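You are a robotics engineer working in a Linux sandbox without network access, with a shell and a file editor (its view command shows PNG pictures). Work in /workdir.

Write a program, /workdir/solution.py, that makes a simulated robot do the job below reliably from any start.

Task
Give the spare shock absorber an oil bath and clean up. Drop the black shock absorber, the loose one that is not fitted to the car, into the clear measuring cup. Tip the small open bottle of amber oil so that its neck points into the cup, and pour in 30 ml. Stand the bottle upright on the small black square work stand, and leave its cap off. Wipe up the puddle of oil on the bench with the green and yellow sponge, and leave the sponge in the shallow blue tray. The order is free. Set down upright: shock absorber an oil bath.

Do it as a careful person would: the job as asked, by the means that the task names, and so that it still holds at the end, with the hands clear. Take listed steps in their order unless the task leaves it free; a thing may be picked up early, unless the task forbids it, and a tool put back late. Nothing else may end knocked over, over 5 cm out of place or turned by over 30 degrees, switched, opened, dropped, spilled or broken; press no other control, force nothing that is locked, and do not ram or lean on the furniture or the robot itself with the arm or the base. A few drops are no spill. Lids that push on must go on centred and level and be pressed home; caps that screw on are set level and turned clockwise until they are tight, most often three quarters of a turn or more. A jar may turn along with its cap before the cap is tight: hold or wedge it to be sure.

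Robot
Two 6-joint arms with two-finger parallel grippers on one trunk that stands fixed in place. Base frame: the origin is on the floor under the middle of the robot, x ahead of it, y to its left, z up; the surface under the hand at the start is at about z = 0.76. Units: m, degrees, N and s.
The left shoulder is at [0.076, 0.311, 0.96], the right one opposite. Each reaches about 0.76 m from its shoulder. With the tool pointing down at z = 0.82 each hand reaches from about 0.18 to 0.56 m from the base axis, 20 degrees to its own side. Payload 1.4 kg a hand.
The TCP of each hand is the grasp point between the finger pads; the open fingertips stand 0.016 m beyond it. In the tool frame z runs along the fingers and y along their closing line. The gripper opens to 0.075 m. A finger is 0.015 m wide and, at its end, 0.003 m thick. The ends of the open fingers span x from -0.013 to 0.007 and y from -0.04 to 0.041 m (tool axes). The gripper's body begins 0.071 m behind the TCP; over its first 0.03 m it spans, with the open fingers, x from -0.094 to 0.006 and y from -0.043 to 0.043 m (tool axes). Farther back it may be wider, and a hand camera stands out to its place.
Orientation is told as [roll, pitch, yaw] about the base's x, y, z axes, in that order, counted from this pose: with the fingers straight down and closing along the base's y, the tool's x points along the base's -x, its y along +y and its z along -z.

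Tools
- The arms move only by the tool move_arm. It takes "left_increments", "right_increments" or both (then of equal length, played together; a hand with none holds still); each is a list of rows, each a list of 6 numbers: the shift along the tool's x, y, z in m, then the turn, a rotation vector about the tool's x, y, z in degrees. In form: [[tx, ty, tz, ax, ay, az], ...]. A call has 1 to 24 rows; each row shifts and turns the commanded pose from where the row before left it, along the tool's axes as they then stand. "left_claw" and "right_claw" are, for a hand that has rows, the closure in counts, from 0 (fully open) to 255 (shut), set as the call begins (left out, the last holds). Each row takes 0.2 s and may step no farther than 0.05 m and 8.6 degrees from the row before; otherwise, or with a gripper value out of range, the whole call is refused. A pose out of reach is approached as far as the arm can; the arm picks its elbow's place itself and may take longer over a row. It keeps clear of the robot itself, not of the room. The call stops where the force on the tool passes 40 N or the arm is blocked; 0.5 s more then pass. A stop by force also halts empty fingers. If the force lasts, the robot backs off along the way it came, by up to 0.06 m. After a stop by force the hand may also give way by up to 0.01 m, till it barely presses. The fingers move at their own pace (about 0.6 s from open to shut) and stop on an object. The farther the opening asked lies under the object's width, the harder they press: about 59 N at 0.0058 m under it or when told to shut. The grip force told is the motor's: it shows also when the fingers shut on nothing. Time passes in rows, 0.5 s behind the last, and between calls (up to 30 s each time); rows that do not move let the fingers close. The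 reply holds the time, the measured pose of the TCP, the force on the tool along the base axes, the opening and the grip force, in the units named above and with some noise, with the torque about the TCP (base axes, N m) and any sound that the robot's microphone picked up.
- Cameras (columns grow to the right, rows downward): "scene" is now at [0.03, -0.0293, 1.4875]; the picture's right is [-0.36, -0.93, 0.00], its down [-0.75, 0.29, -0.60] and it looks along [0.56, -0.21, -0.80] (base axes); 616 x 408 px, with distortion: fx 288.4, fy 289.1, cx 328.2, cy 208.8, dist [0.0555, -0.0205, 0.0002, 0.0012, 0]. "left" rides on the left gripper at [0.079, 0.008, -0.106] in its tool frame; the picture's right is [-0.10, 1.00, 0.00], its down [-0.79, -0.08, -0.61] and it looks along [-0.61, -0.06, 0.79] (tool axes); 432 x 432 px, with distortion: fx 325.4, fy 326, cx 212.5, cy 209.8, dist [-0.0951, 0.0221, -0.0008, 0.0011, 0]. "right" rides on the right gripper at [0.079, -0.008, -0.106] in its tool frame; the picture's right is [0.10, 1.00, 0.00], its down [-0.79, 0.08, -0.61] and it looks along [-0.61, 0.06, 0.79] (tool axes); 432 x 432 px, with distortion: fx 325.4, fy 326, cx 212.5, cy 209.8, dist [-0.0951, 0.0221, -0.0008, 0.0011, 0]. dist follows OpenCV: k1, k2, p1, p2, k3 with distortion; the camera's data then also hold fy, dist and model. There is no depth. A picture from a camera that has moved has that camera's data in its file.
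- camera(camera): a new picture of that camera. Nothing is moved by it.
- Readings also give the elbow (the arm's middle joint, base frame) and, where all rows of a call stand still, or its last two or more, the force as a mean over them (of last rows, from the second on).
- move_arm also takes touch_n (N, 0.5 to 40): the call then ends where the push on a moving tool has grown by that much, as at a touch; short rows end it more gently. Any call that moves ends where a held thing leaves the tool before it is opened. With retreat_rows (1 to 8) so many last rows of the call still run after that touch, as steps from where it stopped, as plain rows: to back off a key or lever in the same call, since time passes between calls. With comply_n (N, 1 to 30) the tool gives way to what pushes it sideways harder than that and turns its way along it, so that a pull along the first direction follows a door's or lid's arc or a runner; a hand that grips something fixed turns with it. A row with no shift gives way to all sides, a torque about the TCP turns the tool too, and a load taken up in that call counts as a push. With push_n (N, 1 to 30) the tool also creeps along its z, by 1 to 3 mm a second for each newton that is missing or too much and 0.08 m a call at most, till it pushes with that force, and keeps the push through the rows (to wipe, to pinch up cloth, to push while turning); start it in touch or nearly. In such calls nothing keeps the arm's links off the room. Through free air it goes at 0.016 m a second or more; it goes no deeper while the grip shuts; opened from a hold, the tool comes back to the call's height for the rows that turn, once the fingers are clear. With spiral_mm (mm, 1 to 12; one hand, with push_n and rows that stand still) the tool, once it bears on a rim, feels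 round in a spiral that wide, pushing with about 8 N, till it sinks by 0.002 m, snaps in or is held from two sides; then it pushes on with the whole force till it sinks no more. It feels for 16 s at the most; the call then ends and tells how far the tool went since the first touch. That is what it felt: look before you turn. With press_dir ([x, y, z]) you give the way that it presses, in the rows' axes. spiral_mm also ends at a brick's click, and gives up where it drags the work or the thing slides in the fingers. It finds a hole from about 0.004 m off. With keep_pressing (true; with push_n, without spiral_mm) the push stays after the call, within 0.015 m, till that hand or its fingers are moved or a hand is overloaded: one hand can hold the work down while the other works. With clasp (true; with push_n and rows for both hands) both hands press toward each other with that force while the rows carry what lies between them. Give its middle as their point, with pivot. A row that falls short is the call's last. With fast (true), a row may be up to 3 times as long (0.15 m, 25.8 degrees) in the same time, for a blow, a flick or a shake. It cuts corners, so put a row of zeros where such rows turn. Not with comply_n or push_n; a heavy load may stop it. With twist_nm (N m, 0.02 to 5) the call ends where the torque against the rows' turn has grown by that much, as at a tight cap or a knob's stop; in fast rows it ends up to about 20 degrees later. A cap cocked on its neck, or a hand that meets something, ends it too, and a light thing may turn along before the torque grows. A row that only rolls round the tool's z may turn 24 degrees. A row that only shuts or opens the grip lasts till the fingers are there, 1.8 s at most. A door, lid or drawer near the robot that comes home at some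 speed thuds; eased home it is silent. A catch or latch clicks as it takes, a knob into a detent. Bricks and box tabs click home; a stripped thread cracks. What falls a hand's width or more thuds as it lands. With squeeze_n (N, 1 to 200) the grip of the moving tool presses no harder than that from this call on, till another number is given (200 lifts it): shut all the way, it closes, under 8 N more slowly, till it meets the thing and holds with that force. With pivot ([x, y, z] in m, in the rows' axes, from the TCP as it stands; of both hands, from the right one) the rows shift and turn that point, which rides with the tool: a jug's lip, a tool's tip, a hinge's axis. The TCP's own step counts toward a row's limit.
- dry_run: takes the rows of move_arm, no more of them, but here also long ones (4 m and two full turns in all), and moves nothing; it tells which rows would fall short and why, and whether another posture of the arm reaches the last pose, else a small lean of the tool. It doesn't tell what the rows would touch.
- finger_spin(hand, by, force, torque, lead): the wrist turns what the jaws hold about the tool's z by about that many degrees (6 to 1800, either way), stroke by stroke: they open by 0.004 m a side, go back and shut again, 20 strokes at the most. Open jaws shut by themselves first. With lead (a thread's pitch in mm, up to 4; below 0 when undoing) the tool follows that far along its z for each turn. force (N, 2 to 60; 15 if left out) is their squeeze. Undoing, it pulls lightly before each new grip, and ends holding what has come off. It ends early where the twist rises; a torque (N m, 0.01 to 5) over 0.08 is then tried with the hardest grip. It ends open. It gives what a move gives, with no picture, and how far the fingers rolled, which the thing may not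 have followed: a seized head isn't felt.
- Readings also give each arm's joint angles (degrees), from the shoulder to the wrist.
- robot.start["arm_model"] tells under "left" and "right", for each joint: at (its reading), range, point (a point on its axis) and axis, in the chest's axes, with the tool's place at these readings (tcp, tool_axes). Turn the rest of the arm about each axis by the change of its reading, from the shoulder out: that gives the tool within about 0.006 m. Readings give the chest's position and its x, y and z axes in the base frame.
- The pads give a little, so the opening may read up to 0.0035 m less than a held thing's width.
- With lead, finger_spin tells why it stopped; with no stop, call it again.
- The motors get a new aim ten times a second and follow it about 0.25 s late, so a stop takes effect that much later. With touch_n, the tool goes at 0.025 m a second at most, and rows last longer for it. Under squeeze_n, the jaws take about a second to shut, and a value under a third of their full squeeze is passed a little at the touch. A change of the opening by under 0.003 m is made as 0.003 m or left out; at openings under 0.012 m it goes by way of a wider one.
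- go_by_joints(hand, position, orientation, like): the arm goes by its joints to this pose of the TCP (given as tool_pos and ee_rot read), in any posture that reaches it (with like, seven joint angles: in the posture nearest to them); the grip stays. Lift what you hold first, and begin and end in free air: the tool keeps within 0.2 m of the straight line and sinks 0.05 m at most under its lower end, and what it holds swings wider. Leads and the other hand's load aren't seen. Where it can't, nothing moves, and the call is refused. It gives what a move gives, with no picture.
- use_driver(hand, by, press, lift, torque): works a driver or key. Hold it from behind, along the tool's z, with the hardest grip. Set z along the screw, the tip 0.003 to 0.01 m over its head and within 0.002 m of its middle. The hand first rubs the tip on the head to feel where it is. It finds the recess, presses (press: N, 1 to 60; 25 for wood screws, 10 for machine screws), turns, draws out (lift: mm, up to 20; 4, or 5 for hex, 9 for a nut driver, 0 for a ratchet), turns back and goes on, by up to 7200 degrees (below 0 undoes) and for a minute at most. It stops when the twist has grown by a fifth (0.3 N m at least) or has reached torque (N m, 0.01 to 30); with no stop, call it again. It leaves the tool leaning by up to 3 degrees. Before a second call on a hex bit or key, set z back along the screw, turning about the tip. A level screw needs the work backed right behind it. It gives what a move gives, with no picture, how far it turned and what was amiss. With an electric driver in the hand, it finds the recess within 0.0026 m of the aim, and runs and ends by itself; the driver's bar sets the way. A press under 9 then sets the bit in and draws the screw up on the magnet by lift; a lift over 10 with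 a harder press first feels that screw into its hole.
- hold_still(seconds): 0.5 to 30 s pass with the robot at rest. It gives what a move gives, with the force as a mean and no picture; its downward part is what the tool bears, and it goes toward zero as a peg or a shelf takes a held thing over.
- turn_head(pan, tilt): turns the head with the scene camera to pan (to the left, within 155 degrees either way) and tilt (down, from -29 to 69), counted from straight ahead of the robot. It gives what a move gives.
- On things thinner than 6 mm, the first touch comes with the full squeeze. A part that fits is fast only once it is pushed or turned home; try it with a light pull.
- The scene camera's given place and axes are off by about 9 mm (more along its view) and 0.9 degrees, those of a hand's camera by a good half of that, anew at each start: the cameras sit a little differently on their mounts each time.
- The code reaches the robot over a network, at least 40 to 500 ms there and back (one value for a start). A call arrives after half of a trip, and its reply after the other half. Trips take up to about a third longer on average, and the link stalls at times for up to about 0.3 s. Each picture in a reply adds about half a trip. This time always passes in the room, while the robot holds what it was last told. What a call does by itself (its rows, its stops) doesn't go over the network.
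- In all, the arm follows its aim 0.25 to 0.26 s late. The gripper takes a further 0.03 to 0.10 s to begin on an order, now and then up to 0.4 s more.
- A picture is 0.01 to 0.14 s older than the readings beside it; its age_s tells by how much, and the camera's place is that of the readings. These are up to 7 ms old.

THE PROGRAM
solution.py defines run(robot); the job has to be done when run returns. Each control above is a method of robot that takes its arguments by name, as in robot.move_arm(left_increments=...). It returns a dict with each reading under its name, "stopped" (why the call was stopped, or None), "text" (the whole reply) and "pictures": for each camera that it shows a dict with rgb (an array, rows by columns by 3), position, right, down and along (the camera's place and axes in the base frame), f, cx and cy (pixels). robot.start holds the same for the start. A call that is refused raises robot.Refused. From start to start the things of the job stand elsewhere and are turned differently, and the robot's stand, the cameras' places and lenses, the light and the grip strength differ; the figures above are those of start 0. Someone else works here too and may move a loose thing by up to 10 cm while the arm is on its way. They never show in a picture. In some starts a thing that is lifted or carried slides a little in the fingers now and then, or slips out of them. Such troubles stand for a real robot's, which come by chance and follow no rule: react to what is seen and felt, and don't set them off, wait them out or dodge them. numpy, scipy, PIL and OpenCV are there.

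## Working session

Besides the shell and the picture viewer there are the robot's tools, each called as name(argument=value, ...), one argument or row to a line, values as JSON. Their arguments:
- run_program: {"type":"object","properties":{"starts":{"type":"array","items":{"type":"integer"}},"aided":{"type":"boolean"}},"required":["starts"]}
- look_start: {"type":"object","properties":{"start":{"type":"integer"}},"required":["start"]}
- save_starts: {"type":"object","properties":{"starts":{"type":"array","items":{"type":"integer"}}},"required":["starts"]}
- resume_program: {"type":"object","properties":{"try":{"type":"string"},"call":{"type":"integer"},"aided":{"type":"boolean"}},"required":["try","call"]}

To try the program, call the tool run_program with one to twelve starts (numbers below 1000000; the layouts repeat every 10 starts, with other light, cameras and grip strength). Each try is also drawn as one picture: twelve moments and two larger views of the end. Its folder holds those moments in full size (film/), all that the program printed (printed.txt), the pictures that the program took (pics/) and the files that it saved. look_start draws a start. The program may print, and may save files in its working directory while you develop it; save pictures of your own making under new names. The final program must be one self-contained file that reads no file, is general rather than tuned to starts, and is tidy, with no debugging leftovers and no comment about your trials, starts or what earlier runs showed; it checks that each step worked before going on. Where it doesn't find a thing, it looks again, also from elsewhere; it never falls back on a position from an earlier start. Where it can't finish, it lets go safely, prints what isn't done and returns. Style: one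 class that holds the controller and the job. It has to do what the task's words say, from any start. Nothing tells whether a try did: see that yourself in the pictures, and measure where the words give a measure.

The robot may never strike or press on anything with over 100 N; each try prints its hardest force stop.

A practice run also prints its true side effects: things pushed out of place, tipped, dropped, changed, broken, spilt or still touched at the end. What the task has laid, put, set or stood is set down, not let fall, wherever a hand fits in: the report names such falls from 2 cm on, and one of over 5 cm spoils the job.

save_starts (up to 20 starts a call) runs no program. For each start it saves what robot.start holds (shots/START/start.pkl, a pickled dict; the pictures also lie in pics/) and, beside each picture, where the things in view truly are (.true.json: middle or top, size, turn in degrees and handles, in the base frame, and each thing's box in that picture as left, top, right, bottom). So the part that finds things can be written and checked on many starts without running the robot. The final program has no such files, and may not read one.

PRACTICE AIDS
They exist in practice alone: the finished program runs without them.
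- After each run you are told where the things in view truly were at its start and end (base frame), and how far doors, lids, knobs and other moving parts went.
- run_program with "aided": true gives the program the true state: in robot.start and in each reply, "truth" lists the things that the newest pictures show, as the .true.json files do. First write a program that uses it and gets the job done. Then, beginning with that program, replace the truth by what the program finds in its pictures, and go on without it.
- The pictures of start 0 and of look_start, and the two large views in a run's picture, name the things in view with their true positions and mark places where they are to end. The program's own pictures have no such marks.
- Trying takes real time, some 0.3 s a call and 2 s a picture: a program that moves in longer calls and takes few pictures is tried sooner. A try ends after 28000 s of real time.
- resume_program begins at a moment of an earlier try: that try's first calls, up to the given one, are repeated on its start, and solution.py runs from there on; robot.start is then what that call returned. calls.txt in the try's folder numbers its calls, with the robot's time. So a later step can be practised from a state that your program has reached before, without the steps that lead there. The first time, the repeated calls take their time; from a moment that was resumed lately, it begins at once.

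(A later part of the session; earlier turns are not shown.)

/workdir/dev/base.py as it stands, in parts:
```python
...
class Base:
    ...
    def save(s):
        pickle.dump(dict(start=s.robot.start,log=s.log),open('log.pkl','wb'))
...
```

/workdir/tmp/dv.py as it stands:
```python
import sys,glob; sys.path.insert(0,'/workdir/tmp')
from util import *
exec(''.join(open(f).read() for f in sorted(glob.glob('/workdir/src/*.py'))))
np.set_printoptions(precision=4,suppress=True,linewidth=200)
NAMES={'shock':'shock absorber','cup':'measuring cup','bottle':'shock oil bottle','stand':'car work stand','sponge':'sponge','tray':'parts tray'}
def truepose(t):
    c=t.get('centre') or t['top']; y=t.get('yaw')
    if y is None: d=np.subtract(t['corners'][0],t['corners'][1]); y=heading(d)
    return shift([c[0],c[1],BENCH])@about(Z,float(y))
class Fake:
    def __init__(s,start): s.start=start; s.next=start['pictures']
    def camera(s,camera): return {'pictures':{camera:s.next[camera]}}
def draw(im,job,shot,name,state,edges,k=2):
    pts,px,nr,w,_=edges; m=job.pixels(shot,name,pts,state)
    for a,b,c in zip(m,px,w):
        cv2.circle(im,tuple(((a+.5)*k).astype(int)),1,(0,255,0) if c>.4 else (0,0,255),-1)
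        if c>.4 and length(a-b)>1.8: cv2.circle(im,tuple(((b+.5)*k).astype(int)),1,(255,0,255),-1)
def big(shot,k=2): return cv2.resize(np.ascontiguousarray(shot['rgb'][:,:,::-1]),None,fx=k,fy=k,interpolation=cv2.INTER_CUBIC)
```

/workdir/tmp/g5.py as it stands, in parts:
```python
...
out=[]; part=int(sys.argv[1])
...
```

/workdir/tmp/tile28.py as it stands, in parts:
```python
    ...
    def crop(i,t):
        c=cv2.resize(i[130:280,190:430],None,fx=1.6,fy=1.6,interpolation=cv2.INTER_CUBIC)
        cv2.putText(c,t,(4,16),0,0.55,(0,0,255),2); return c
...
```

View /workdir/tmp/a.png

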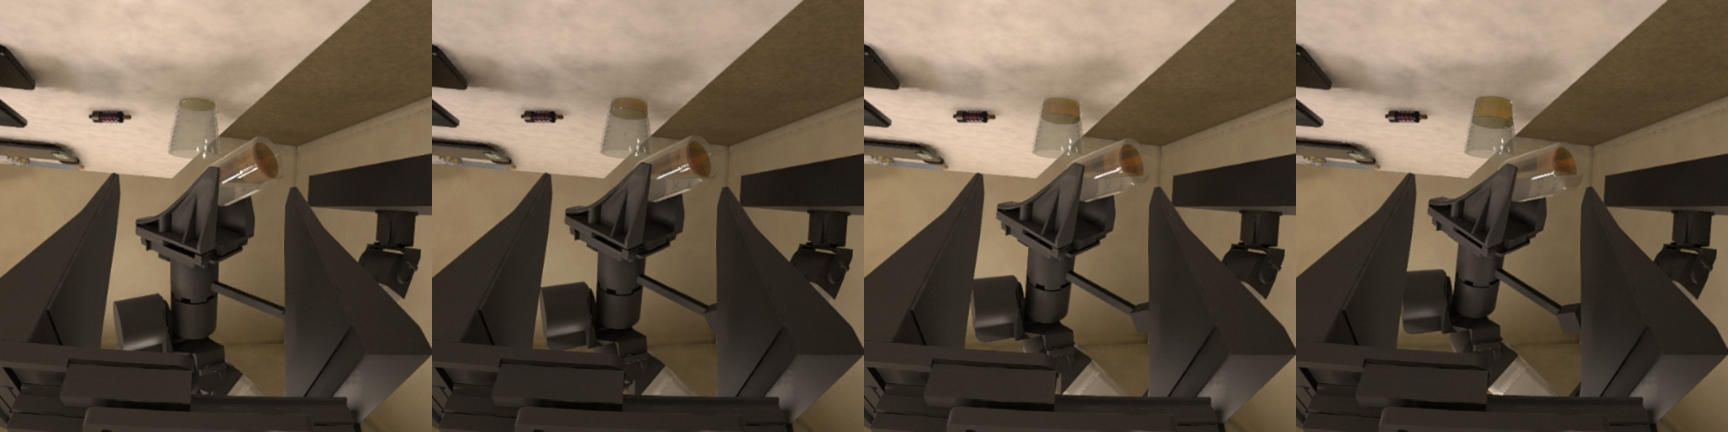

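```bash
cd /workdir; python3 - <<'E'
from PIL import Image
fs=['099_right','108_right','112_right','115_right','118_right']
ims=[Image.open(f'runs/030_start171/pics/{f}.png').convert('RGB').crop((160,85,235,170)).rotate(180).resize((375,425),Image.BICUBIC) for f in fs]
W=Image.new('RGB',(375*5,425))
for i,im in enumerate(ims): W.paste(im,(375*i,0))
W.save('tmp/a.png')
E
grep -h "pulse\|level" runs/0{29,30}_start*/out.txt | awk '{print}' | head -0; for d in runs/029_* runs/030_*; do echo $d; grep -h "pulse\|level" $d/out.txt | tail -8 | tr '\n' '|' | cut -c1-420; echo; done
```

```text
runs/029_start160
  level 0.0108 [ 0.4278 -0.5557]|  pulse 84.3825 92.3825 0 10.0054 12.9709|  level 0.0207 [ 0.3533 -1.5897]|  pulse 88.7481 95.3705 0 15.0386 28.0095|  level 0.0213 [ 0.3076 -1.1217]|  pulse 78.6039 79.5039 0 0.9052 28.9147|  level 0.022 [ 0.3217 -1.1631]|  pulse 79.2022 80.1022 0 1.0731 29.9877|

runs/029_start162
  level 0.0189 [ 0.1256 -1.9608]|  pulse 91.11 99.11 0 16.5388 25.0601|  level 0.0208 [ 0.1352 -1.888 ]|  pulse 93.4857 95.4067 0 3.0048 28.065|  level 0.0213 [ 0.054  -1.7455]|  pulse 94.4051 95.3051 0 0.9096 28.9746|  level 0.0219 [-0.0861 -1.8129]|  pulse 94.9642 95.8642 0 0.8711 29.8457|

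runs/029_start163
  pulse 77.4644 82.4644 0 0.0 0.0|  pulse 82.3395 87.3395 0 0.0 0.0|  level 0.0044 [ 0.2035 -0.9068]|  pulse 87.0266 92.0266 0 4.0731 4.0731|  level 0.0138 [ 0.2495 -0.784 ]|  pulse 90.6689 98.6689 0 13.3073 17.3804|  level 0.022 [ 0.1034 -2.2187]|  pulse 94.1833 99.0909 0 12.6885 30.0689|

runs/029_start166
  pulse 74.6055 79.6055 0 0.0 0.0|  pulse 79.554 84.554 0 0.0 0.0|  level 0.0054 [-0.2256 -0.7285]|  pulse 84.554 89.554 0 5.4432 5.4432|  level 0.0141 [ 0.0597 -0.4718]|  pulse 87.5246 95.5246 0 12.2939 17.7371|  level 0.0222 [ 0.2219 -1.6632]|  pulse 91.2757 96.0446 0 12.5772 30.3143|

runs/030_start137
  level 0.0071 [ 0.4961 -0.7992]|  pulse 89.1175 94.1175 0 7.823 7.823|  level 0.0193 [ 0.4364 -2.0397]|  pulse 91.3945 99.3945 0 17.9489 25.7719|  level 0.0204 [ 0.4523 -1.8424]|  pulse 93.3484 94.9927 0 1.6941 27.466|  level 0.0219 [ 0.6315 -1.8077]|  pulse 94.2616 95.2471 0 2.3771 29.8431|

runs/030_start171
  level 0.0024 [-0.2733 -0.7984]|  pulse 78.8067 83.8067 0 1.3778 1.3778|  level 0.012 [-0.3724 -0.4369]|  pulse 83.0904 91.0904 0 13.2647 14.6425|  level 0.0174 [-0.3653 -0.4181]|  pulse 86.335 92.3074 0 8.1115 22.754|  level 0.024 [-0.0977 -1.6474]|  pulse 89.6036 92.4215 0 10.532 33.286|

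runs/030_start174
  level 0.0062 [ 0.2047 -0.7774]|  pulse 83.6182 88.6182 0 6.5577 6.5577|  level 0.0154 [-0.0453 -0.6076]|  pulse 86.3684 94.3684 0 13.2551 19.8128|  level 0.0205 [ 0.2615 -2.051 ]|  pulse 89.9501 93.9117 0 7.7877 27.6005|  level 0.0215 [ 0.5175 -1.9835]|  pulse 90.123 91.0562 0 1.5768 29.1773|

runs/030_start175
  pulse 73.6341 78.6341 0 0.0 0.0|  pulse 78.6341 83.6341 0 0.0 0.0|  level 0.0048 [-0.186   0.3666]|  pulse 83.6341 88.6341 0 4.6107 4.6107|  level 0.0137 [-0.4357  0.217 ]|  pulse 87.0935 95.0935 0 12.5711 17.1818|  level 0.0222 [-0.3216 -0.5522]|  pulse 90.8165 95.8013 0 13.1392 30.321|

runs/030_start177
  pulse 74.3106 79.3106 0 0.0 0.0|  pulse 79.2333 84.2333 0 0.0 0.0|  level 0.0023 [ 0.244  -0.9101]|  pulse 84.2333 89.2333 0 1.3495 1.3495|  level 0.0115 [-0.0388 -0.6329]|  pulse 88.6698 96.6698 0 12.5623 13.9117|  level 0.0215 [ 0.3609 -1.7732]|  pulse 91.8014 98.0579 0 15.3751 29.2868|

runs/030_start178
  pulse 69.3241 74.3241 0 0.0 0.0|  pulse 74.2893 79.2893 0 0.0 0.0|  level 0.0029 [-0.2861 -1.2447]|  pulse 79.0668 84.0668 0 2.1267 2.1267|  level 0.0112 [-0.4163 -0.6132]|  pulse 83.2617 91.2617 0 11.435 13.5617|  level 0.0215 [-0.4415 -2.1551]|  pulse 87.2707 93.6634 0 15.6727 29.2344|

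runs/030_start179
  level 0.0029 [ 0.4864 -0.7748]|  pulse 83.8788 88.8788 0 2.1087 2.1087|  level 0.0121 [ 0.0096 -0.3511]|  pulse 88.0397 96.0397 0 12.7856 14.8942|  level 0.0212 [ 0.3219 -1.7949]|  pulse 91.657 97.5314 0 13.8377 28.7319|  level 0.022 [ 0.5088 -1.8007]|  pulse 92.9189 93.8189 0 1.33 30.0619|

runs/030_start75
  level 0.0025 [-0.0315  1.2057]|  pulse 84.2281 89.2281 0 1.5049 1.5049|  level 0.0119 [-0.6502  2.7195]|  pulse 88.2904 96.2904 0 13.0004 14.5053|  level 0.0213 [-0.3608  3.4425]|  pulse 91.7477 97.7734 0 14.4641 28.9694|  level 0.0221 [-0.0174  3.8874]|  pulse 92.952 93.852 0 1.3027 30.2722|
```

View /workdir/tmp/a.png

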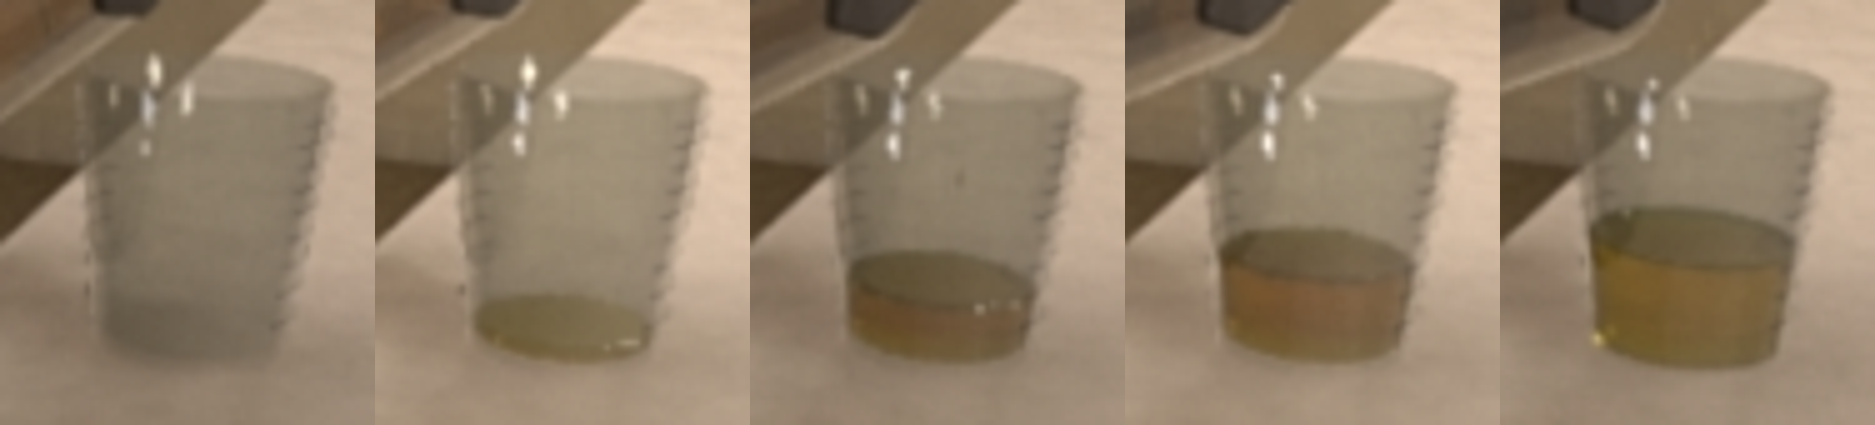

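```bash
cd /workdir; grep -h "last measured" runs/0{2,3}*/printed.txt | awk '{print $7}' | sort -n | tr '\n' ' '; echo; python3 - <<'E'
import glob,re,numpy as np
rows=[]
for f in sorted(glob.glob('runs/02[1-9]*/out.txt')+glob.glob('runs/03*/out.txt')):
    P=[list(map(float,l.split()[1:])) for l in open(f) if l.strip().startswith('pulse')]
    for b,p,d,g,t in P:
        if t-g>2: rows.append((p-b,g,t-g,d,f.split('/')[1]))
A=np.array([r[:4] for r in rows])
print(len(A))
for lo,hi in((0,1),(1,2),(2,3),(3,4),(4,5),(5,6),(6,7),(7,9)):
    m=(A[:,0]>lo)&(A[:,0]<=hi)
    if m.any():
        r=A[m,1]-1.8*A[m,0]
        print(lo,hi,m.sum(),'excess mean %.1f sd %.1f min %.1f max %.1f'%(r.mean(),r.std(),r.min(),r.max()))
for r in rows:
    if r[1]-1.8*r[0]>3: print(r)
E
```

```text
0.0 0.0 29.0 29.1 29.2 29.2 29.2 29.2 29.2 29.3 29.3 29.3 29.3 29.3 29.3 29.4 29.5 29.5 29.6 29.6 29.6 29.6 29.7 29.7 29.7 29.8 29.8 29.8 29.8 29.8 29.9 29.9 30.0 30.0 30.0 30.0 30.0 30.0 30.1 30.1 30.1 30.1 30.1 30.2 30.2 30.2 30.2 30.3 30.3 30.3 30.3 30.4 30.4 30.5 30.7 30.7 30.8 31.2 33.3 
114
0 1 21 excess mean -0.1 sd 0.4 min -0.7 max 0.8
1 2 14 excess mean 0.3 sd 1.9 min -1.3 max 6.8
2 3 8 excess mean -0.2 sd 2.2 min -1.5 max 5.5
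3 4 1 excess mean 0.7 sd 0.0 min 0.7 max 0.7
4 5 12 excess mean 3.6 sd 1.1 min 0.1 max 4.5
5 6 12 excess mean 3.2 sd 1.9 min -2.6 max 4.8
6 7 10 excess mean 3.8 sd 0.4 min 3.1 max 4.3
7 9 36 excess mean -0.5 sd 2.4 min -7.8 max 3.9
(4.582299999999989, 11.4859, 18.217, 0.0, '021_start73')
(4.208199999999991, 11.6621, 19.1791, 0.0, '021_start80')
(6.151899999999998, 14.3013, 14.1807, 0.0, '021_start81')
(4.562200000000004, 12.4733, 18.268900000000002, 0.0, '021_start82')
(5.1813999999999965, 13.0728, 16.6766, 0.0, '021_start83')
(5.9024, 14.3546, 14.8224, 0.0, '021_start87')
(2.0, 10.4248, 15.521100000000002, 0.0, '021_start88')
(4.4054, 12.0662, 18.6719, 0.0, '021_start93')
(6.655900000000003, 16.098, 12.884700000000002, 0.0, '021_start94')
(6.397499999999994, 14.9367, 13.5494, 0.0, '021_start95')
(4.439800000000005, 11.0912, 18.583299999999998, 0.0, '024_start102')
(6.042699999999996, 14.5443, 14.4616, 0.0, '024_start113')
(4.304500000000004, 12.2744, 18.9312, 0.0, '024_start114')
(6.568899999999999, 15.9837, 13.1087, 0.0, '024_start122')
(6.004800000000003, 15.0892, 14.559299999999999, 0.0, '025_start130')
(8.0, 18.2579, 7.754999999999999, 0.0, '025_start131')
(5.580799999999996, 14.0166, 15.6494, 0.0, '025_start136')
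(4.208800000000011, 11.2161, 19.1773, 0.0, '025_start138')
(5.842199999999991, 15.2711, 14.9772, 0.0, '025_start139')
(5.891599999999997, 14.4179, 14.8503, 0.0, '026_start135')
(4.5279000000000025, 12.114, 18.3568, 0.0, '026_start141')
(5.049700000000001, 13.014, 17.0149, 0.0, '026_start144')
(5.97529999999999, 15.461, 14.635, 0.0, '026_start145')
(5.898700000000005, 14.3905, 14.831900000000001, 0.0, '026_start73')
(6.622400000000013, 15.0386, 12.970899999999999, 0.0, '029_start160')
(4.907600000000002, 12.6885, 17.3804, 0.0, '029_start163')
(4.768900000000002, 12.5772, 17.737099999999998, 0.0, '029_start166')
(8.0, 17.9489, 7.823, 0.0, '030_start137')
(2.8178999999999945, 10.532, 22.754, 0.0, '030_start171')
(4.984799999999993, 13.1392, 17.181800000000003, 0.0, '030_start175')
(6.256500000000003, 15.3751, 13.9117, 0.0, '030_start177')
(6.392699999999991, 15.6727, 13.5617, 0.0, '030_start178')
(5.8744000000000085, 13.8377, 14.8942, 0.0, '030_start179')
(6.0257000000000005, 14.4641, 14.5053, 0.0, '030_start75')
```

```bash
cd /workdir; sed -n '/== bathe_shock/,$p' runs/030_start177/out.txt | cut -c1-200; cat tmp/f3.py | head -40; cat src/40_plan.py | sed -n 150,271p
```

```text
== bathe_shock 198.1
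#40 left t=203.7
     left ok q0.65 s0.07 u0.07 
     shock ok q0.82 s0.03 u3.18 e(-8 -4 0) y-8
#41 left t=207.1
     left ok q0.61 s0.09 u0.09 
     shock ok q0.73 s0.02 u2.35 e(-7 -3 0) y-9
  grasping shock e(-7 -3 0) y-9 [0.379, 0.201, 0.768] 0 tool [0.3569 0.1791 0.7795] open 0.0397 [2.1, -2.6, -2.7]
#42 left t=216.1
     shock ok q0.57 s0.24 u3.71 e(-6 -3 -0)
     cup ok q0.90 s1.16 u0.69 e(-6 -2 0)
#43 left t=221.6
     shock ok q0.54 s0.01 u0.05 e(-6 2 -1)
     cup ok q0.82 s0.19 u1.31 e(-6 -2 0)
#44 left t=225.5
     shock ok q0.48 s0.88 u15.80 e(-18 5 -1)
     cup ok q0.67 s0.43 u3.03 e(-6 -2 0)
#45 left t=227.7
     cup ok q0.55 s0.33 u4.09 e(-9 -2 0)
  releasing shock e(-24 2 -4) [0.514, 0.154, 0.804] 84 tool [0.4942 0.1539 0.8273] open 0.0152 [-0.6, -0.8, 1.8]
#46 left t=240.1
     left ok q0.94 s0.06 u0.06 
  bathed 0.1015
== regroup 240.1
#47 scene t=246.7
== put_back left 246.7
== park left 246.7
== put_back right 246.7
== park right 246.7
end 246.7 [-0.525   0.0699  0.5121  0.9689  0.9729 -0.0828] [ 0.573   0.2873 -0.0322  1.3064 -1.66   -1.5059]
from off import *
for d in sys.argv[1:]:
    L=pickle.load(open(f'/workdir/runs/{d}/log.pkl','rb'))
    j=OilBath(types.SimpleNamespace(start=L['start'])); j.note=lambda *a:None
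    sn=[e for e in L['log'] if e[0]=='shoot' and 'shock' in e[2]['holder']][-1][2]
    for k in('state','cov','anchor','holder','reading','posture','support'): setattr(j,k,sn[k])
    g=j.grasp_of('shock'); p,c=j.bath_options(g)
    o=f"{d} tip in shock {1000*place(g@along(Z,.016))} lean {np.degrees(np.arcsin(g[0,2])):.0f} side {np.degrees(np.arcsin(g[1,2])):.0f}"
    for i in np.argsort(c)[:1]:
        sh=shift(-j.spot('cup'))@p[i][1]@np.linalg.inv(g); o+=' | tau %.0f centre %s c %.1f'%(np.degrees(np.arccos(abs(sh[2,0]))),(1000*place(sh@along(Z,.008))).round(),c[i])
    print(o)
    if len(sys.argv)<4:
        seq=[e for e in L['log'] if e[0]=='sent' and e[1]=='left']; k=[i for i,e in enumerate(seq) if e[4]=='shock'][-1]
        for e in seq[k-5:]: print('   ',e[3]['t'],e[5]['measuring cup']['centre'],e[5]['measuring cup']['tilt'],e[5]['shock absorber']['centre'],e[5]['shock absorber']['tilt'],e[3]['left_tool_pos'],e[3]['left_opening'])
        apart = np.minimum(self.spacing((pourer[:, :1], radii), self.bulk("right", ways[:, 6:])),
                           self.spacing((pourer, radii), self.bulk("right", ways[:, -1:])))
        sight = self.spacing((pourer[:, 2:], radii), (apply(sights[views], rays[1::3, :3]), np.zeros(1)))
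        cost = (pour_cost[pours, None] + watch_cost[views] + 30 * ramp(sight, .03, .01)
                + 25 * ramp(apart, .11, .05) + NEVER * (apart < .05))
        i, j = self.cheapest(cost, "pour")
        self.note("pour plan", azimuth[pours[i]], spin[pours[i]], lift[pours[i]], bearing[views[j]], distance[views[j]], slope[views[j]], apart[i, j], sight[i, j], cost[i, j])
        return azimuth[pours[i]], spin[pours[i]], watches[views[j]]

    def from_above(self, name, grasps, cost):
        """The cheapest of these grasps, either way round, after two poses to look from on the way there."""
        side, pose = ARM[name], self.pose(name)
        grasps, cost = np.r_[grasps, about(Z, 180.0) @ grasps], np.r_[cost, cost]
        ways = self.eased(side, pose @ grasps[:, None] @ along(Z, [-0.11, -0.05, 0]))
        ways[:, 2] = pose @ grasps
        skip = [name, self.support.get(name)]
        cost = cost + self.strain(side, ways, self.balls(GRIPS[name][2]), skip, tight=True).max(1)
        return np.linalg.inv(pose) @ ways[self.cheapest(cost, f"take the {name}")]

    @staticmethod
    def pinch(lean, side=0.0, skew=0.0):
        """The tool's pose in the frame of the lying shock when the fingertips take it near its far end."""
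        lowest = 0.006 * np.abs(np.sin(np.radians(lean))) + 0.012 * np.abs(np.sin(np.radians(side)))
        return along(Z, 0.002 + lowest) @ along(X, 0.016) @ hand(skew, lean, side) @ along(Z, -0.016)

    def plan_shock(self):
        """The shock is taken with the fingers slanted back, so that tipping the hand forward hangs it upright.

        Where room is short the fingers come down askew, and turn it as they shut.
        """
        lean, side, skew = grid(np.arange(SLANT, 36, 5), np.arange(-20, 21, 10), np.arange(-30, 31, 15))
        cost = np.where(lean > SLANT + 5, 6 + 0.1 * np.abs(lean), 0.3 * (lean - SLANT))
        return self.from_above("shock", self.pinch(lean, side, skew), cost + 0.4 * np.abs(side) + 0.7 * np.abs(skew))

    def rest_options(self, grasp):
        """Poses of the held shock on bare bench in which it can be taken with slanted fingers, and their costs."""
        apart = length(BENCH_MAP - place(self.origin["shock"]))
        bare = (self.on_bench(self.shots["scene"], "bench") > 0.5) | (apart < 0.045)
        free = (ndimage.distance_transform_edt(np.pad(bare, 1))[1:-1, 1:-1] * 0.003 > 0.05) & (apart < 0.15)
        spots = BENCH_MAP[::6, ::6][free[::6, ::6]]
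        rests = (shift(spots)[:, None] @ about(Z, np.arange(-180, 180, 15))).reshape(-1, 4, 4)
        laying, taking = (self.strain("left", rests @ pose, self.balls(OPEN), ["shock"])
                          + self.strain("left", rests @ pose @ along(Z, -0.06))
                          for pose in (grasp, np.array([about(Z, 0.0), about(Z, 180.0)])[:, None] @ self.pinch(SLANT)))
        near = np.min([self.aside(name, place(rests)) for name in self.standing([])], 0)
        moved = np.linalg.inv(self.origin["shock"]) @ rests
        return rests, (laying + taking.min(0) + 20 * ramp(near, 0.08, 0.04) + NEVER * (near < 0.04)
                       + 20 * length(place(moved)) + 0.01 * length(rotvec(moved)))

    def bath_options(self, grasp):
        """Pairs of tool poses that stand the held shock in the cup, and their costs.

        Its foot goes down through the middle, well clear of the rim; then it is set near the far wall.
        """
        azimuth, tilt, top = grid(np.arange(-120, 121, 15), [8, 14, 20, 28, 36], [0.011, 0.008, 0.005])
        foot = top - 0.0385 * np.sin(np.radians(tilt))
        poses = (shift(self.spot("cup") + Z * (CUP_FLOOR + 0.008)) @ about(Z, azimuth[:, None])
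                 @ along(X, np.c_[np.minimum(foot, 0), foot]) @ about(Y, tilt[:, None] - 90)
                 @ shift([0.0225, 0, -0.008]) @ grasp)
        balls = self.balls(0.022)
        lowest = (apply(poses[:, 1], balls[:, :3])[..., 2] - balls[:, 3]).min(-1) - BENCH
        room = self.room(poses[:, 1], balls, self.standing(["cup"]), 0.0045, 12, hollow="cup")
        lift = np.maximum(np.maximum(0.003 - room, 0.022 - lowest), 0)
        poses = along(Z, lift[:, None] + (0.022, 0)) @ poses
        cost = (self.strain("left", poses, balls, ["shock", "cup"]).sum(1) + 700 * (lift + 0.011 - top) + 0.6 * tilt
                + 6 * ramp(lowest + lift, 0.035, 0.022)
                + 0.02 * np.abs(azimuth - heading(self.spot("cup") - self.shoulder["left"])))
        return poses, cost

    def plan_sponge(self):
        lean, side = grid(np.arange(-10, 41, 10), np.arange(-15, 16, 5))
        grasps = along(Z, 0.016) @ hand(0, lean, side) @ along(Z, -0.014)
        target = self.spot("sponge") if self.puddle is None else self.puddle.mean(0)
        wipes = shift(target) @ about(Z, np.arange(-90, 136, 15)) @ along(Y, [[-0.04], [0.04]])
        cost = (self.tray_options(grasps[:, None, None])[1].min(1) + 0.5 * np.abs(side) + 0.15 * np.abs(lean - 15)
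                + np.sort(self.strain("right", wipes @ grasps[:, None, None]).max(1))[:, 2])
        return self.from_above("sponge", grasps, cost)

    def tray_options(self, grasp):
        """Runs of tool poses that put the held sponge into the tray, and their costs.

        It hovers with one corner low, dips that corner in, slides it up to the walls and lies down.
        """
        flip, sign, roll, pitch = (a[:, None] for a in grid([0, 180], [-1, 1], [0, 5, 10, 15], [0, 5, 10]))
        poses = (self.pose("tray") @ about(Z, flip) @ along(Z, TRAY_FLOOR + np.array([.022, .004, 0, 0]))
                 @ along(X, np.array([.008, .008, -.003, -.003]) - .045)
                 @ along(Y, sign * (np.array([.005, .005, -.002, 0]) - .030))
                 @ about(Y, -np.maximum(pitch, [13, 13, 13, 0])) @ about(X, sign * np.maximum(roll, [14, 14, 4, 0]))
                 @ along(X, .045) @ along(Y, sign * .030) @ grasp)
        cost = self.strain("right", poses[..., ::3, :, :], self.balls(OPEN), ["tray", "sponge"]).max(-1)
        return poses, cost + (0.7 * roll + pitch).ravel()

    def plan_press(self):
        """Tool poses that touch the sponge's higher end and sink into it, drawing it off the tray's rim."""
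        tray, lengthwise = self.pose("tray"), self.pose("sponge")[:3, 0]
        high = np.sign(tray[:3, 0] @ lengthwise * lengthwise[2])
        yaw, lean, side = grid(np.arange(-180, 180, 15), np.arange(-30, 51, 5), np.arange(-20, 21, 5))
        tips = tray @ shift([(0.031 * high, 0, 0.052), (0.021 * high, 0, 0.024)])
        poses = tips @ hand(yaw, lean, side)[:, None] @ along(Z, -0.016)
        cost = self.strain("right", poses, self.balls(PRESS_OPENING), ["tray", "sponge"]).max(1)
        return poses[self.cheapest(cost + 0.1 * np.abs(lean) + 0.6 * np.abs(side)
                                   + 20 * np.sin(np.radians(yaw)) ** 2, "press the sponge in")]

    def plan_stroke(self, puddle):
        """Tool poses along a stroke of the held sponge that begins beside the puddle and covers most of it."""
        yaw, way, offset, before, beyond = grid(np.arange(-180, 180, 15), [-1, 1], np.arange(-.02, .03, .01),
                                                np.arange(.025, .07, .01), np.arange(0, .05, .01))
        local = apply(about(Z, -yaw), puddle)
        middle = (local.max(1) + local.min(1)) / 2 + np.outer(offset, X)
        local = local - middle[:, None]
        missed = ((np.abs(local[..., 0]) > 0.038) | (way[:, None] * local[..., 1] > beyond[:, None] + 0.01)).mean(1)
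        across = way[:, None] * np.linspace(-before, beyond, 6, axis=1)
        run = (about(Z, yaw) @ shift(middle))[:, None] @ along(Y, across)
        gap = np.min([self.aside(name, apply(run, SOLE)).min((1, 2)) for name in self.standing([])], 0)
        poses = run @ self.grasp_of("sponge")
        roll = self.inverse("right", poses[:, 3])[:, 5]
        cost = (self.strain("right", poses, self.balls(self.opening("right"))).max(1) + 0.01 * np.abs(roll)
                + 15 * ramp(gap, .035, .015) ** 2 + 150 * missed + NEVER * ((missed > 0.3) | (gap < 0.015))
                + 250 * (0.065 - before) + 100 * (0.04 - beyond) + 150 * np.abs(offset))
        self.note("stroke", *(a[np.argmin(cost)] for a in (yaw, way, offset, before, beyond, missed, gap, cost)))
        return poses[self.cheapest(cost, "wipe")]
```

```bash
cd /workdir; cat tmp/rp.py | head -50; cd tmp; python3 f3.py 030_start177
```

```text
"""replay: python tmp/rp.py RUN i,j,k [names] [k] [crop] -> tmp/a.png"""
from dv import *
import pickle,copy
class R(OilBath):
    im=None; k=2
    def note(s,k,*a):
        if k=='see':
            s.last=a
            if s.im is not None: draw(s.im,s,a[0],a[1],a[2],a[3],s.k)
_c={}
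def load(run):
    if run not in _c: _c[run]=pickle.load(open(glob.glob(f'/workdir/runs/{run}*/log.pkl')[0],'rb'))
    return _c[run]
def restore(run,i,cls=R):
    L=load(run); f=Fake(L['start']); j=cls(f)
    sn=copy.deepcopy(next(e[2] for e in L['log'] if e[0]=='shoot' and e[1]==i))
    for k in('state','cov','anchor','holder','reading','posture','white','done','support','misses','puddle','poured'):
        if k in sn: setattr(j,k,sn[k])
    for n in j.anchor: j.misses.setdefault(n,0)
    p=L['pics'][i]; f.next={p['camera']:p}; j.truth=sn['truth']
    return j,j.shoot(p['camera']),[e[2:] for e in L['log'] if e[0]=='see' and e[1]==i]
def tile(ims,cols):
    h=max(i.shape[0] for i in ims); w=max(i.shape[1] for i in ims)
    ims=[cv2.copyMakeBorder(i,0,h-i.shape[0],0,w-i.shape[1],cv2.BORDER_CONSTANT) for i in ims]
    while len(ims)%cols: ims.append(np.zeros_like(ims[0]))
    return np.vstack([np.hstack(ims[i:i+cols]) for i in range(0,len(ims),cols)])
if __name__=='__main__':
    ims=[]; names=sys.argv[2].split(',') if len(sys.argv)>2 and sys.argv[2]!='-' else None; K=float(sys.argv[3]) if len(sys.argv)>3 else 1.4
    for spec in sys.argv[1].split('+'):
      run,idx=spec.split(':')
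      for i in map(int,idx.split(',')):
        j,sh,sees=restore(run,i); j.k=K; im=big(sh,K)
        for name,stray,least,ok in sees:
            j.im=im if not names or name in names else None; j.last=None
            if name in j.anchor or name in SIDES:
                r=j.see(sh,name,stray,least)
                if j.im is not None: print(run,i,name,r,None if j.last is None else np.round(j.last[4:],2))
        if len(sys.argv)>4:
            c=j.pixels(sh,names[0],np.array([[0,0,FOOTPRINTS[names[0]][3]/2]]))[0]; w=int(sys.argv[4]); im=cv2.getRectSubPix(im,(int(w*K),int(w*K)),tuple(c*K))
        cv2.putText(im,f'{run} {i}',(5,15),0,.5,(255,255,0),1); ims.append(im)
    cv2.imwrite('/workdir/tmp/a.png',tile(ims,min(len(ims),max(1,int(1900/ims[0].shape[1])))))
030_start177 tip in shock [20.039 -1.122 -6.041] lean -28 side 1 | tau 8 centre [ 3. -1. 43.] c 15.8
    225.5 [0.49, 0.159, 0.79] 0 [0.493, 0.158, 0.859] 84 [0.4835, 0.1599, 0.891] 0.0152
    227.7 [0.493, 0.159, 0.79] 0 [0.51, 0.155, 0.829] 85 [0.501, 0.1572, 0.8611] 0.0152
    228.8 [0.496, 0.158, 0.79] 0 [0.513, 0.155, 0.814] 84 [0.503, 0.155, 0.8464] 0.0152
    229.7 [0.498, 0.158, 0.79] 0 [0.514, 0.153, 0.816] 85 [0.5045, 0.154, 0.8489] 0.0152
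    230.7 [0.5, 0.158, 0.79] 0 [0.516, 0.153, 0.824] 85 [0.5056, 0.1531, 0.8564] 0.0152
    232.3 [0.5, 0.158, 0.79] 0 [0.514, 0.154, 0.804] 84 [0.5034, 0.1546, 0.8355] 0.0152
    233.2 [0.5, 0.158, 0.79] 0 [0.513, 0.154, 0.795] 84 [0.5038, 0.1551, 0.8358] 0.0232
    235.8 [0.5, 0.158, 0.79] 0 [0.513, 0.154, 0.795] 84 [0.4662, 0.1634, 0.8697] 0.0232
    237.0 [0.5, 0.158, 0.79] 0 [0.513, 0.154, 0.795] 84 [0.4662, 0.1634, 0.8696] 0.0747
    240.1 [0.5, 0.158, 0.79] 0 [0.513, 0.154, 0.795] 84 [0.4824, 0.1649, 0.9186] 0.0747
    242.1 [0.5, 0.158, 0.79] 0 [0.513, 0.154, 0.795] 84 [0.4849, 0.1641, 0.9775] 0.0747
    245.6 [0.5, 0.158, 0.79] 0 [0.513, 0.154, 0.795] 84 [0.2534, 0.5049, 1.0353] 0.0747
```

```bash
cd /workdir; cat src/20_vision.py
```

```text
    # ---------------------------------------------------------------- vision

    @staticmethod
    def told_pose(picture):
        pose = shift(picture["position"])
        pose[:3, :3] = Rotation.from_matrix(np.c_[picture["right"], picture["down"], picture["along"]]).as_matrix()
        return pose

    def camera(self, shot, state=None):
        state = self.state if state is None else state
        name = shot["camera"]
        pose = self.tool(name, state) @ self.mount[name] if name in SIDES else self.told_pose(shot)
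        return pose @ nudge(state[..., self.slot["mount", name]])

    @staticmethod
    def lens(shot, points):
        """Pixels of points given in the camera's frame."""
        depth = np.maximum(points[..., 2], 0.01)
        x, y = np.clip(points[..., 0] / depth, -1.5, 1.5), np.clip(points[..., 1] / depth, -1.5, 1.5)
        k1, k2, p1, p2, k3 = shot["dist"]
        r = x * x + y * y
        gain = 1 + r * (k1 + r * (k2 + r * k3))
        return np.stack([shot["cx"] + shot["f"] * (x * gain + 2 * p1 * x * y + p2 * (r + 2 * x * x)),
                         shot["cy"] + shot["fy"] * (y * gain + 2 * p2 * x * y + p1 * (r + 2 * y * y))], -1)

    def pixels(self, shot, name, points, state=None):
        """Pixels of points given in a thing's frame, or in the base frame if there is no name."""
        frame = np.linalg.inv(self.camera(shot, state))
        return self.lens(shot, apply(frame @ self.pose(name, state) if name else frame, points))

    @staticmethod
    def sample(image, pixels, blank=np.nan):
        flat = np.asarray(pixels, np.float32).reshape(-1, pixels.shape[-2], 2)
        values = cv2.remap(image, flat, None, cv2.INTER_LINEAR, borderValue=(blank,) * 3)
        return values.reshape(pixels.shape[:-1] + image.shape[2:])

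    @staticmethod
    def fill(mask, pixels):
        cv2.fillConvexPoly(mask, cv2.convexHull(np.round(pixels).astype(np.int32)), 1)

    def fingers(self, side, points):
        return [(points + Y * self.opening(side) / 2) * (1, sign, 1) for sign in (-1, 1)]

    def shoot(self, camera):
        """A new picture, its colours scaled so that the bench is white."""
        shot = dict(self.robot.camera(camera=camera)["pictures"][camera], camera=camera, materials={})
        rgb = shot["rgb"].astype(np.float32)
        hidden = np.zeros(rgb.shape[:2], np.uint8)
        if camera in SIDES:
            self.age(camera)
            for finger in self.fingers(camera, np.r_[FINGERTIP, FINGER_SHANK, [(0, .03, -.075), (-.09, 0, -.075)]]):
                self.fill(hidden, self.pixels(shot, camera, finger))
            hidden[int(self.pixels(shot, camera, np.array([[.006, 0, -.057]]))[0, 1]):] = 1
        shot["gripper"] = cv2.dilate(hidden, np.ones((9, 9), np.uint8))
        bench = np.stack(grid(np.arange(.36, .75, .008), np.arange(-.4, .45, .008), [BENCH]), -1)
        colours = self.sample(np.where(shot["gripper"][..., None], 0, rgb), self.pixels(shot, None, bench), 0)
        low, high = colours.min(1), colours.max(1)
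        colours = colours[(low > 70) & (low > 0.68 * high) & (high < 253)]
        if len(colours) > 40:
            self.white[camera] = np.median(colours[colours[:, 1] > 0.7 * np.percentile(colours[:, 1], 85)], 0)
        shot["colour"] = rgb / self.white.get(camera, np.percentile(rgb, 90, (0, 1))).astype(np.float32)
        self.shots[camera] = shot
        return shot

    def material(self, shot, name):
        """An image that steps up by one from the surroundings into a material."""
        if name not in shot["materials"]:
            red, green, blue = np.moveaxis(cv2.GaussianBlur(shot["colour"], (0, 0), 0.7) + 0.02, -1, 0)
            light, warm, cool = (red + green + blue) / 3, red / green, blue / green
            scourer = ramp(warm, .95, .83) * ramp(cool, 1.0, .92)
            foam = ramp(cool, .75, .55) * ramp(warm, 1.45, 1.30)
            tinted = ramp(np.maximum(abs(warm - 1), abs(cool - 1)), .12, .3)
            image = {
                "green": lambda: scourer,
                "sponge": lambda: np.maximum(scourer, foam),
                "blue": lambda: ramp(blue / red, 1.2, 1.7),
                "collar": lambda: ramp(light / ndimage.grey_closing(light, 13), .85, .6) * ramp(blue / red, .72, .9),
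                "dark": lambda: ramp(light, .70, .40) * (1 - tinted),
                "deep": lambda: np.maximum(ramp(light, .68, .40), tinted * ramp(warm, 1.1, 1.25)),
                "spring": lambda: ramp(warm, 1.08, 1.2) * ramp(cool, .88, 1.0) * ramp(light, .7, .5),
                "golden": lambda: ramp(blue / red, .94, .82) * ramp(warm, .97, 1.02) * ramp(warm, 1.65, 1.45),
                "haze": lambda: ramp(light, .42, .52) * ramp(light, 1.02, .9) * (1 - tinted),
                "shade": lambda: np.where(ndimage.maximum_filter((light < .28) | (blue < .5 * red) | (warm < .8), 3),
                                          np.nan, -np.log(light) / .22),
                "bath": lambda: ramp(blue / red, .95, .83) * ramp(light, .2, .3),
                "dim": lambda: -np.log(light) / .25,
                "unblue": lambda: -np.log(blue) / .4,
                "black": lambda: ramp(red, .36, .26) * ramp(blue / red, .4, .6),
                "bench": lambda: ramp(light, .42, .52) * (1 - tinted),
                "amber": lambda: ramp(blue / red, .88, .70) * ramp(warm, 1.65, 1.45)
                * ramp(warm - 1, 0.01, 0.02 + 0.45 * abs(1 - cool)) ** 3,
                "oil": lambda: ramp(cool, .93, .84) * ramp(warm, 1.10, 1.06) * ramp(warm, .88, .94)
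                * ramp(cool, .50, .60) * ramp(light, .35, .5),
                "streak": lambda: ramp(ndimage.median_filter(cool, 11) - cool, .02, .05),
                "glass": lambda: np.where(ndimage.maximum_filter((light < .42) | (tinted > .3), 3),
                                          np.nan, -np.log(light) / .18),
            }[name]()
            shot["materials"][name] = image.astype(np.float32)
        return shot["materials"][name]

    def parts(self, shot, name):
        if name == "sponge" and name in self.holder:
            return SQUEEZED
        if self.support.get(name) == "tray":
            return SOAKED
        if name == "bottle" and name in self.holder and self.tilt() > 50:
            return SHAPES[name][1:]
        if name in SIDES:
            return ([("dark", tip, (.001, 1)) for tip in self.fingers(name, FINGERTIP)]
                    + [("dark", shank, (-.035, -.004)) for shank in self.fingers(name, FINGER_SHANK)])
        return FROM_ABOVE[name] if name in FROM_ABOVE and self.steepness(shot, name) > 38 else SHAPES[name]

    def steepness(self, shot, name):
        """How far from above a camera looks at a thing."""
        eye = place(np.linalg.inv(self.pose(name)) @ self.camera(shot))
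        return np.degrees(np.arcsin(eye[2] / length(eye)))

    def outline(self, shot, name, state=None, parts=None):
        """Samples of a thing's outline for each part: material, points, pixels, outward normals.

        Also returns the share of the outline that the camera can see.
        """
        frame = np.linalg.inv(self.camera(shot, state)) @ self.pose(name, state)
        hulls, found, total = [], [], 0
        for material, points, span in parts or self.parts(shot, name):
            pixels = self.lens(shot, apply(frame, points))
            order = cv2.convexHull(pixels.astype(np.float32), returnPoints=False).ravel()
            order = np.r_[order, order[0]]
            sides = np.diff(pixels[order], axis=0)
            normals = sides[:, ::-1] * (1, -1) / (length(sides)[:, None] + 1e-9)
            hulls.append((material, span, points[order], pixels[order], normals))
        for material, (low, high), corners, polygon, normals in hulls:
            run = np.r_[0, np.cumsum(length(np.diff(polygon, axis=0)))]
            at = np.arange(0.5, run[-1], max(2.0, run[-1] / 70))
            points = np.stack([np.interp(at, run, c) for c in corners.T], -1)
            pixels, outward = self.lens(shot, apply(frame, points)), normals[np.searchsorted(run, at) - 1]
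            keep = (points[:, 2] > low) & (points[:, 2] < high)
            for other in hulls:
                if other[0] == material and other[3] is not polygon:
                    keep &= (((pixels + 2 * outward)[:, None] - other[3][:-1]) * other[4]).sum(-1).max(1) > 0
            total += keep.sum()
            keep &= ((pixels > 4) & (pixels < np.array(shot["rgb"].shape[1::-1]) - 5)).all(1)
            keep[keep] = shot["hidden"][tuple(pixels[keep].astype(int).T[::-1])] == 0
            if keep.any():
                found.append((material, points[keep], pixels[keep], outward[keep]))
        return found, sum(len(part[1]) for part in found) / max(total, 1)

    def hide(self, shot, name, covers):
        """Mark what the gripper and the covering things hide from view."""
        shot["hidden"] = shot["gripper"] * (name not in SIDES)
        for other in covers:
            if (apply(np.linalg.inv(self.camera(shot)) @ self.pose(other), CLOUDS[other])[:, 2] > 0.03).all():
                self.fill(shot["hidden"], self.pixels(shot, other, CLOUDS[other]))

    def masked(self, shot, material):
        return np.where(shot["hidden"], np.float32(np.nan), self.material(shot, material))

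    @staticmethod
    def balance(normals):
        """Weights that give each direction of an outline the same say."""
        weights = 1 / (2 + (np.maximum(normals @ normals.T, 0) ** 8).sum(1))
        return weights / weights.sum()

    def slide(self, shot, outline, reach):
        """The shift in the picture, within reach, that lays an outline best on its material."""
        _, pixels, normals = map(np.concatenate, list(zip(*outline))[1:])
        gap = 1.2 + 0.025 * np.ptp(pixels, axis=0).max()
        weights = self.balance(normals)
        shifts = np.stack(grid(*[np.linspace(-reach, reach, 2 * int(reach / max(1, gap / 2)) + 1)] * 2), -1)
        scores = []
        for material, _, pixels, normals in outline:
            outer = inner = self.masked(shot, material)
            if material in ("collar", "deep") and shot["camera"] in SIDES:
                inner = ndimage.maximum_filter(np.nan_to_num(outer), int(gap) * 2 - 1)
            moved = pixels + shifts[:, None]
            inside = self.sample(inner, moved - gap * normals)
            outside = np.maximum(*(self.sample(outer, moved + far * normals) for far in (gap, 2.5 * gap)))
            scores.append(np.nan_to_num(np.clip(inside - outside, -0.3, 1)))
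        score = np.concatenate(scores, 1) @ weights
        best = np.argmax(score - 0.03 * length(shifts) / reach)
        return shifts[best], score[best]

    def edges(self, shot, outline, reach):
        """The edge across each sample of an outline: points, pixels, normals, weights, scale."""
        offsets = np.arange(-reach - 2, reach + 2.1, 0.5)
        rows = []
        for material, points, pixels, normals in outline:
            line = pixels[:, None] + offsets[:, None] * normals[:, None]
            level = self.sample(self.masked(shot, material), line)
            step = np.nan_to_num(np.clip(np.fmax(level[:, :-8], level[:, 2:-6]) - level[:, 8:], 0, 1))
            colour = ndimage.gaussian_filter1d(self.sample(shot["colour"], line, 0), 1.6, axis=1, order=1)
            score = step * length(colour)[:, 4:-4]
            best = (score * np.exp(-(offsets[4:-4] / (1.5 * reach)) ** 2)).argmax(1)
            near = np.abs(np.arange(score.shape[1]) - best[:, None]) <= 2
            peak = (score * near) ** 2 + 1e-12 * near
            across = peak @ offsets[4:-4] / peak.sum(1)
            rows.append((points, pixels + across[:, None] * normals, normals, step[np.arange(len(best)), best]))
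        return (*map(np.concatenate, zip(*rows)), reach / 2)

    def see(self, shot, name, stray=0.02, least=0.4, leeway=1.0):
        """Fit a thing near its believed place and update the estimate; tells whether it was found.

        A fit that is at odds with the estimate is taken only if it moves the thing by less than leeway.
        """
        def distance(thing):
            return length(place(self.pose(thing) @ along(Z, FOOTPRINTS[thing][3])) - place(self.camera(shot)))

        self.hide(shot, name, [] if name in SIDES or name in self.holder else
                  [other for other in self.anchor if other != "cup" and distance(other) < distance(name)])
        outline, visible = self.outline(shot, name)
        if visible < 0.3:
            return False
        loose = self.cov if name in SIDES else self.loosened(name, self.spread(name))
        steps = np.vstack([np.zeros(len(self.state)), 1e-5 * np.eye(len(self.state))])
        middle = self.pixels(shot, name, outline[0][1].mean(0)[None], self.state + steps)[:, 0]
        slope = (middle[1:] - middle[0]).T / 1e-5
        depth = length(place(self.pose(name)) - place(self.camera(shot)))
        doubt = np.sqrt(np.diag(slope @ self.cov @ slope.T).max())
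        reach = 0 if stray is None else 3 * doubt + stray * shot["f"] / depth
        offset, _ = self.slide(shot, outline, np.clip(reach, 3, 30 if name in self.holder else 90))
        points, pixels, normals = map(np.concatenate, list(zip(*outline))[1:])
        edges = (points, pixels + offset, normals, np.full(len(points), 0.1), 100.0)
        state = self.correct(shot, name, edges, self.state, loose)[0]
        for reach in (3, 2, 2) if shot["camera"] == "scene" else (7, 5, 3, 2):
            outline, visible = self.outline(shot, name, state)
            if visible < 0.3:
                return False
            edges = self.edges(shot, outline, reach)
            state, cov, surprise = self.correct(shot, name, edges, state, loose)
        points, pixels, normals, weights, _ = edges
        misses = ((self.pixels(shot, name, points, state) - pixels) * normals).sum(-1)
        quality = self.balance(normals) @ (weights * (np.abs(misses) < 1.2 + 0.0008 * shot["f"] / depth))
        self.note("see", shot, name, state, edges, quality, surprise)
        if quality < least or surprise > 25:
            return False
        *unmoved, surprise = self.correct(shot, name, edges, state, self.cov, rounds=1)
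        self.note("unmoved", surprise)
        if surprise < 14:
            state, cov = unmoved
        elif length(place(self.pose(name, state)) - self.spot(name)) >= leeway:
            return False
        self.state, self.cov = state, cov
        return True

    def search(self, shot, name, within):
        """Look for a thing in a picture taken from above: within reach of its last place, if it had one."""
        material, points, _ = FROM_ABOVE.get(name, SHAPES[name])[0]
        sign, marks = SIGNS[name]
        self.hide(shot, name, self.holder)
        xs, ys = np.arange(.28, .84, .004), np.arange(-.50, .50, .004)
        spots = np.stack(grid(xs, ys, [BENCH]), -1).reshape(len(xs), len(ys), 3)
        view = self.sample(self.masked(shot, material), self.pixels(shot, None, spots + Z * points[:, 2].mean()))
        view = np.clip(np.nan_to_num(view), 0, 1.5)
        blur = np.ptp(points[:, 1]) / 3 / .004
        blob = ndimage.gaussian_filter(view, blur) - ndimage.gaussian_filter(view, 2.5 * blur)
        near = name not in self.anchor or length((spots - self.spot(name))[..., :2]) < within
        peaks = np.argwhere((blob == ndimage.maximum_filter(blob, 5)) & (blob > 0.03) & near)
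        peaks = peaks[np.argsort(-blob[tuple(peaks.T)])[:80 if name in ROUND else 14]]
        before = dict(self.anchor), dict(self.support), self.state.copy(), self.cov
        guesses = []
        for spot in spots[tuple(peaks.T)]:
            for yaw in [0.0] if name in ROUND else np.arange(0.0, 180, 12):
                self.assume(name, shift(spot) @ about(Z, yaw))
                outline, visible = self.outline(shot, name)
                if visible < 0.6:
                    continue
                corner = self.pixels(shot, None, spot + np.array([0 * X, 0.01 * X, 0.01 * Y]))
                scale = (corner[1:] - corner[0]).T / 0.01
                offset, score = self.slide(shot, outline, length(scale[:, 1]) * (0.028 if name in ROUND else 0.014))
                shown = self.sample(self.masked(shot, sign), self.pixels(shot, name, marks) + offset)
                shown = np.sort(np.nan_to_num(shown))
                pose = shift(np.r_[np.linalg.solve(scale, offset), 0]) @ self.anchor[name]
                if all(self.aside(other, place(pose)[None]) > sum(FOOTPRINTS[name][1:3]) - 0.007
                       for other in self.standing([name])):
                    guesses.append((score * np.sqrt(shown[len(shown) * 2 // 3:].mean()), pose))
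        if guesses:
            score, pose = max(guesses, key=lambda guess: guess[0])
            self.note("search", name, sorted(((round(float(g[0]), 2), place(g[1])[:2]) for g in guesses), key=lambda g: -g[0]))
            self.assume(name, pose)
            if score > 0.55 and self.see(shot, name, stray=None):
                return True
        self.anchor, self.support, self.state, self.cov = before
        return False
```

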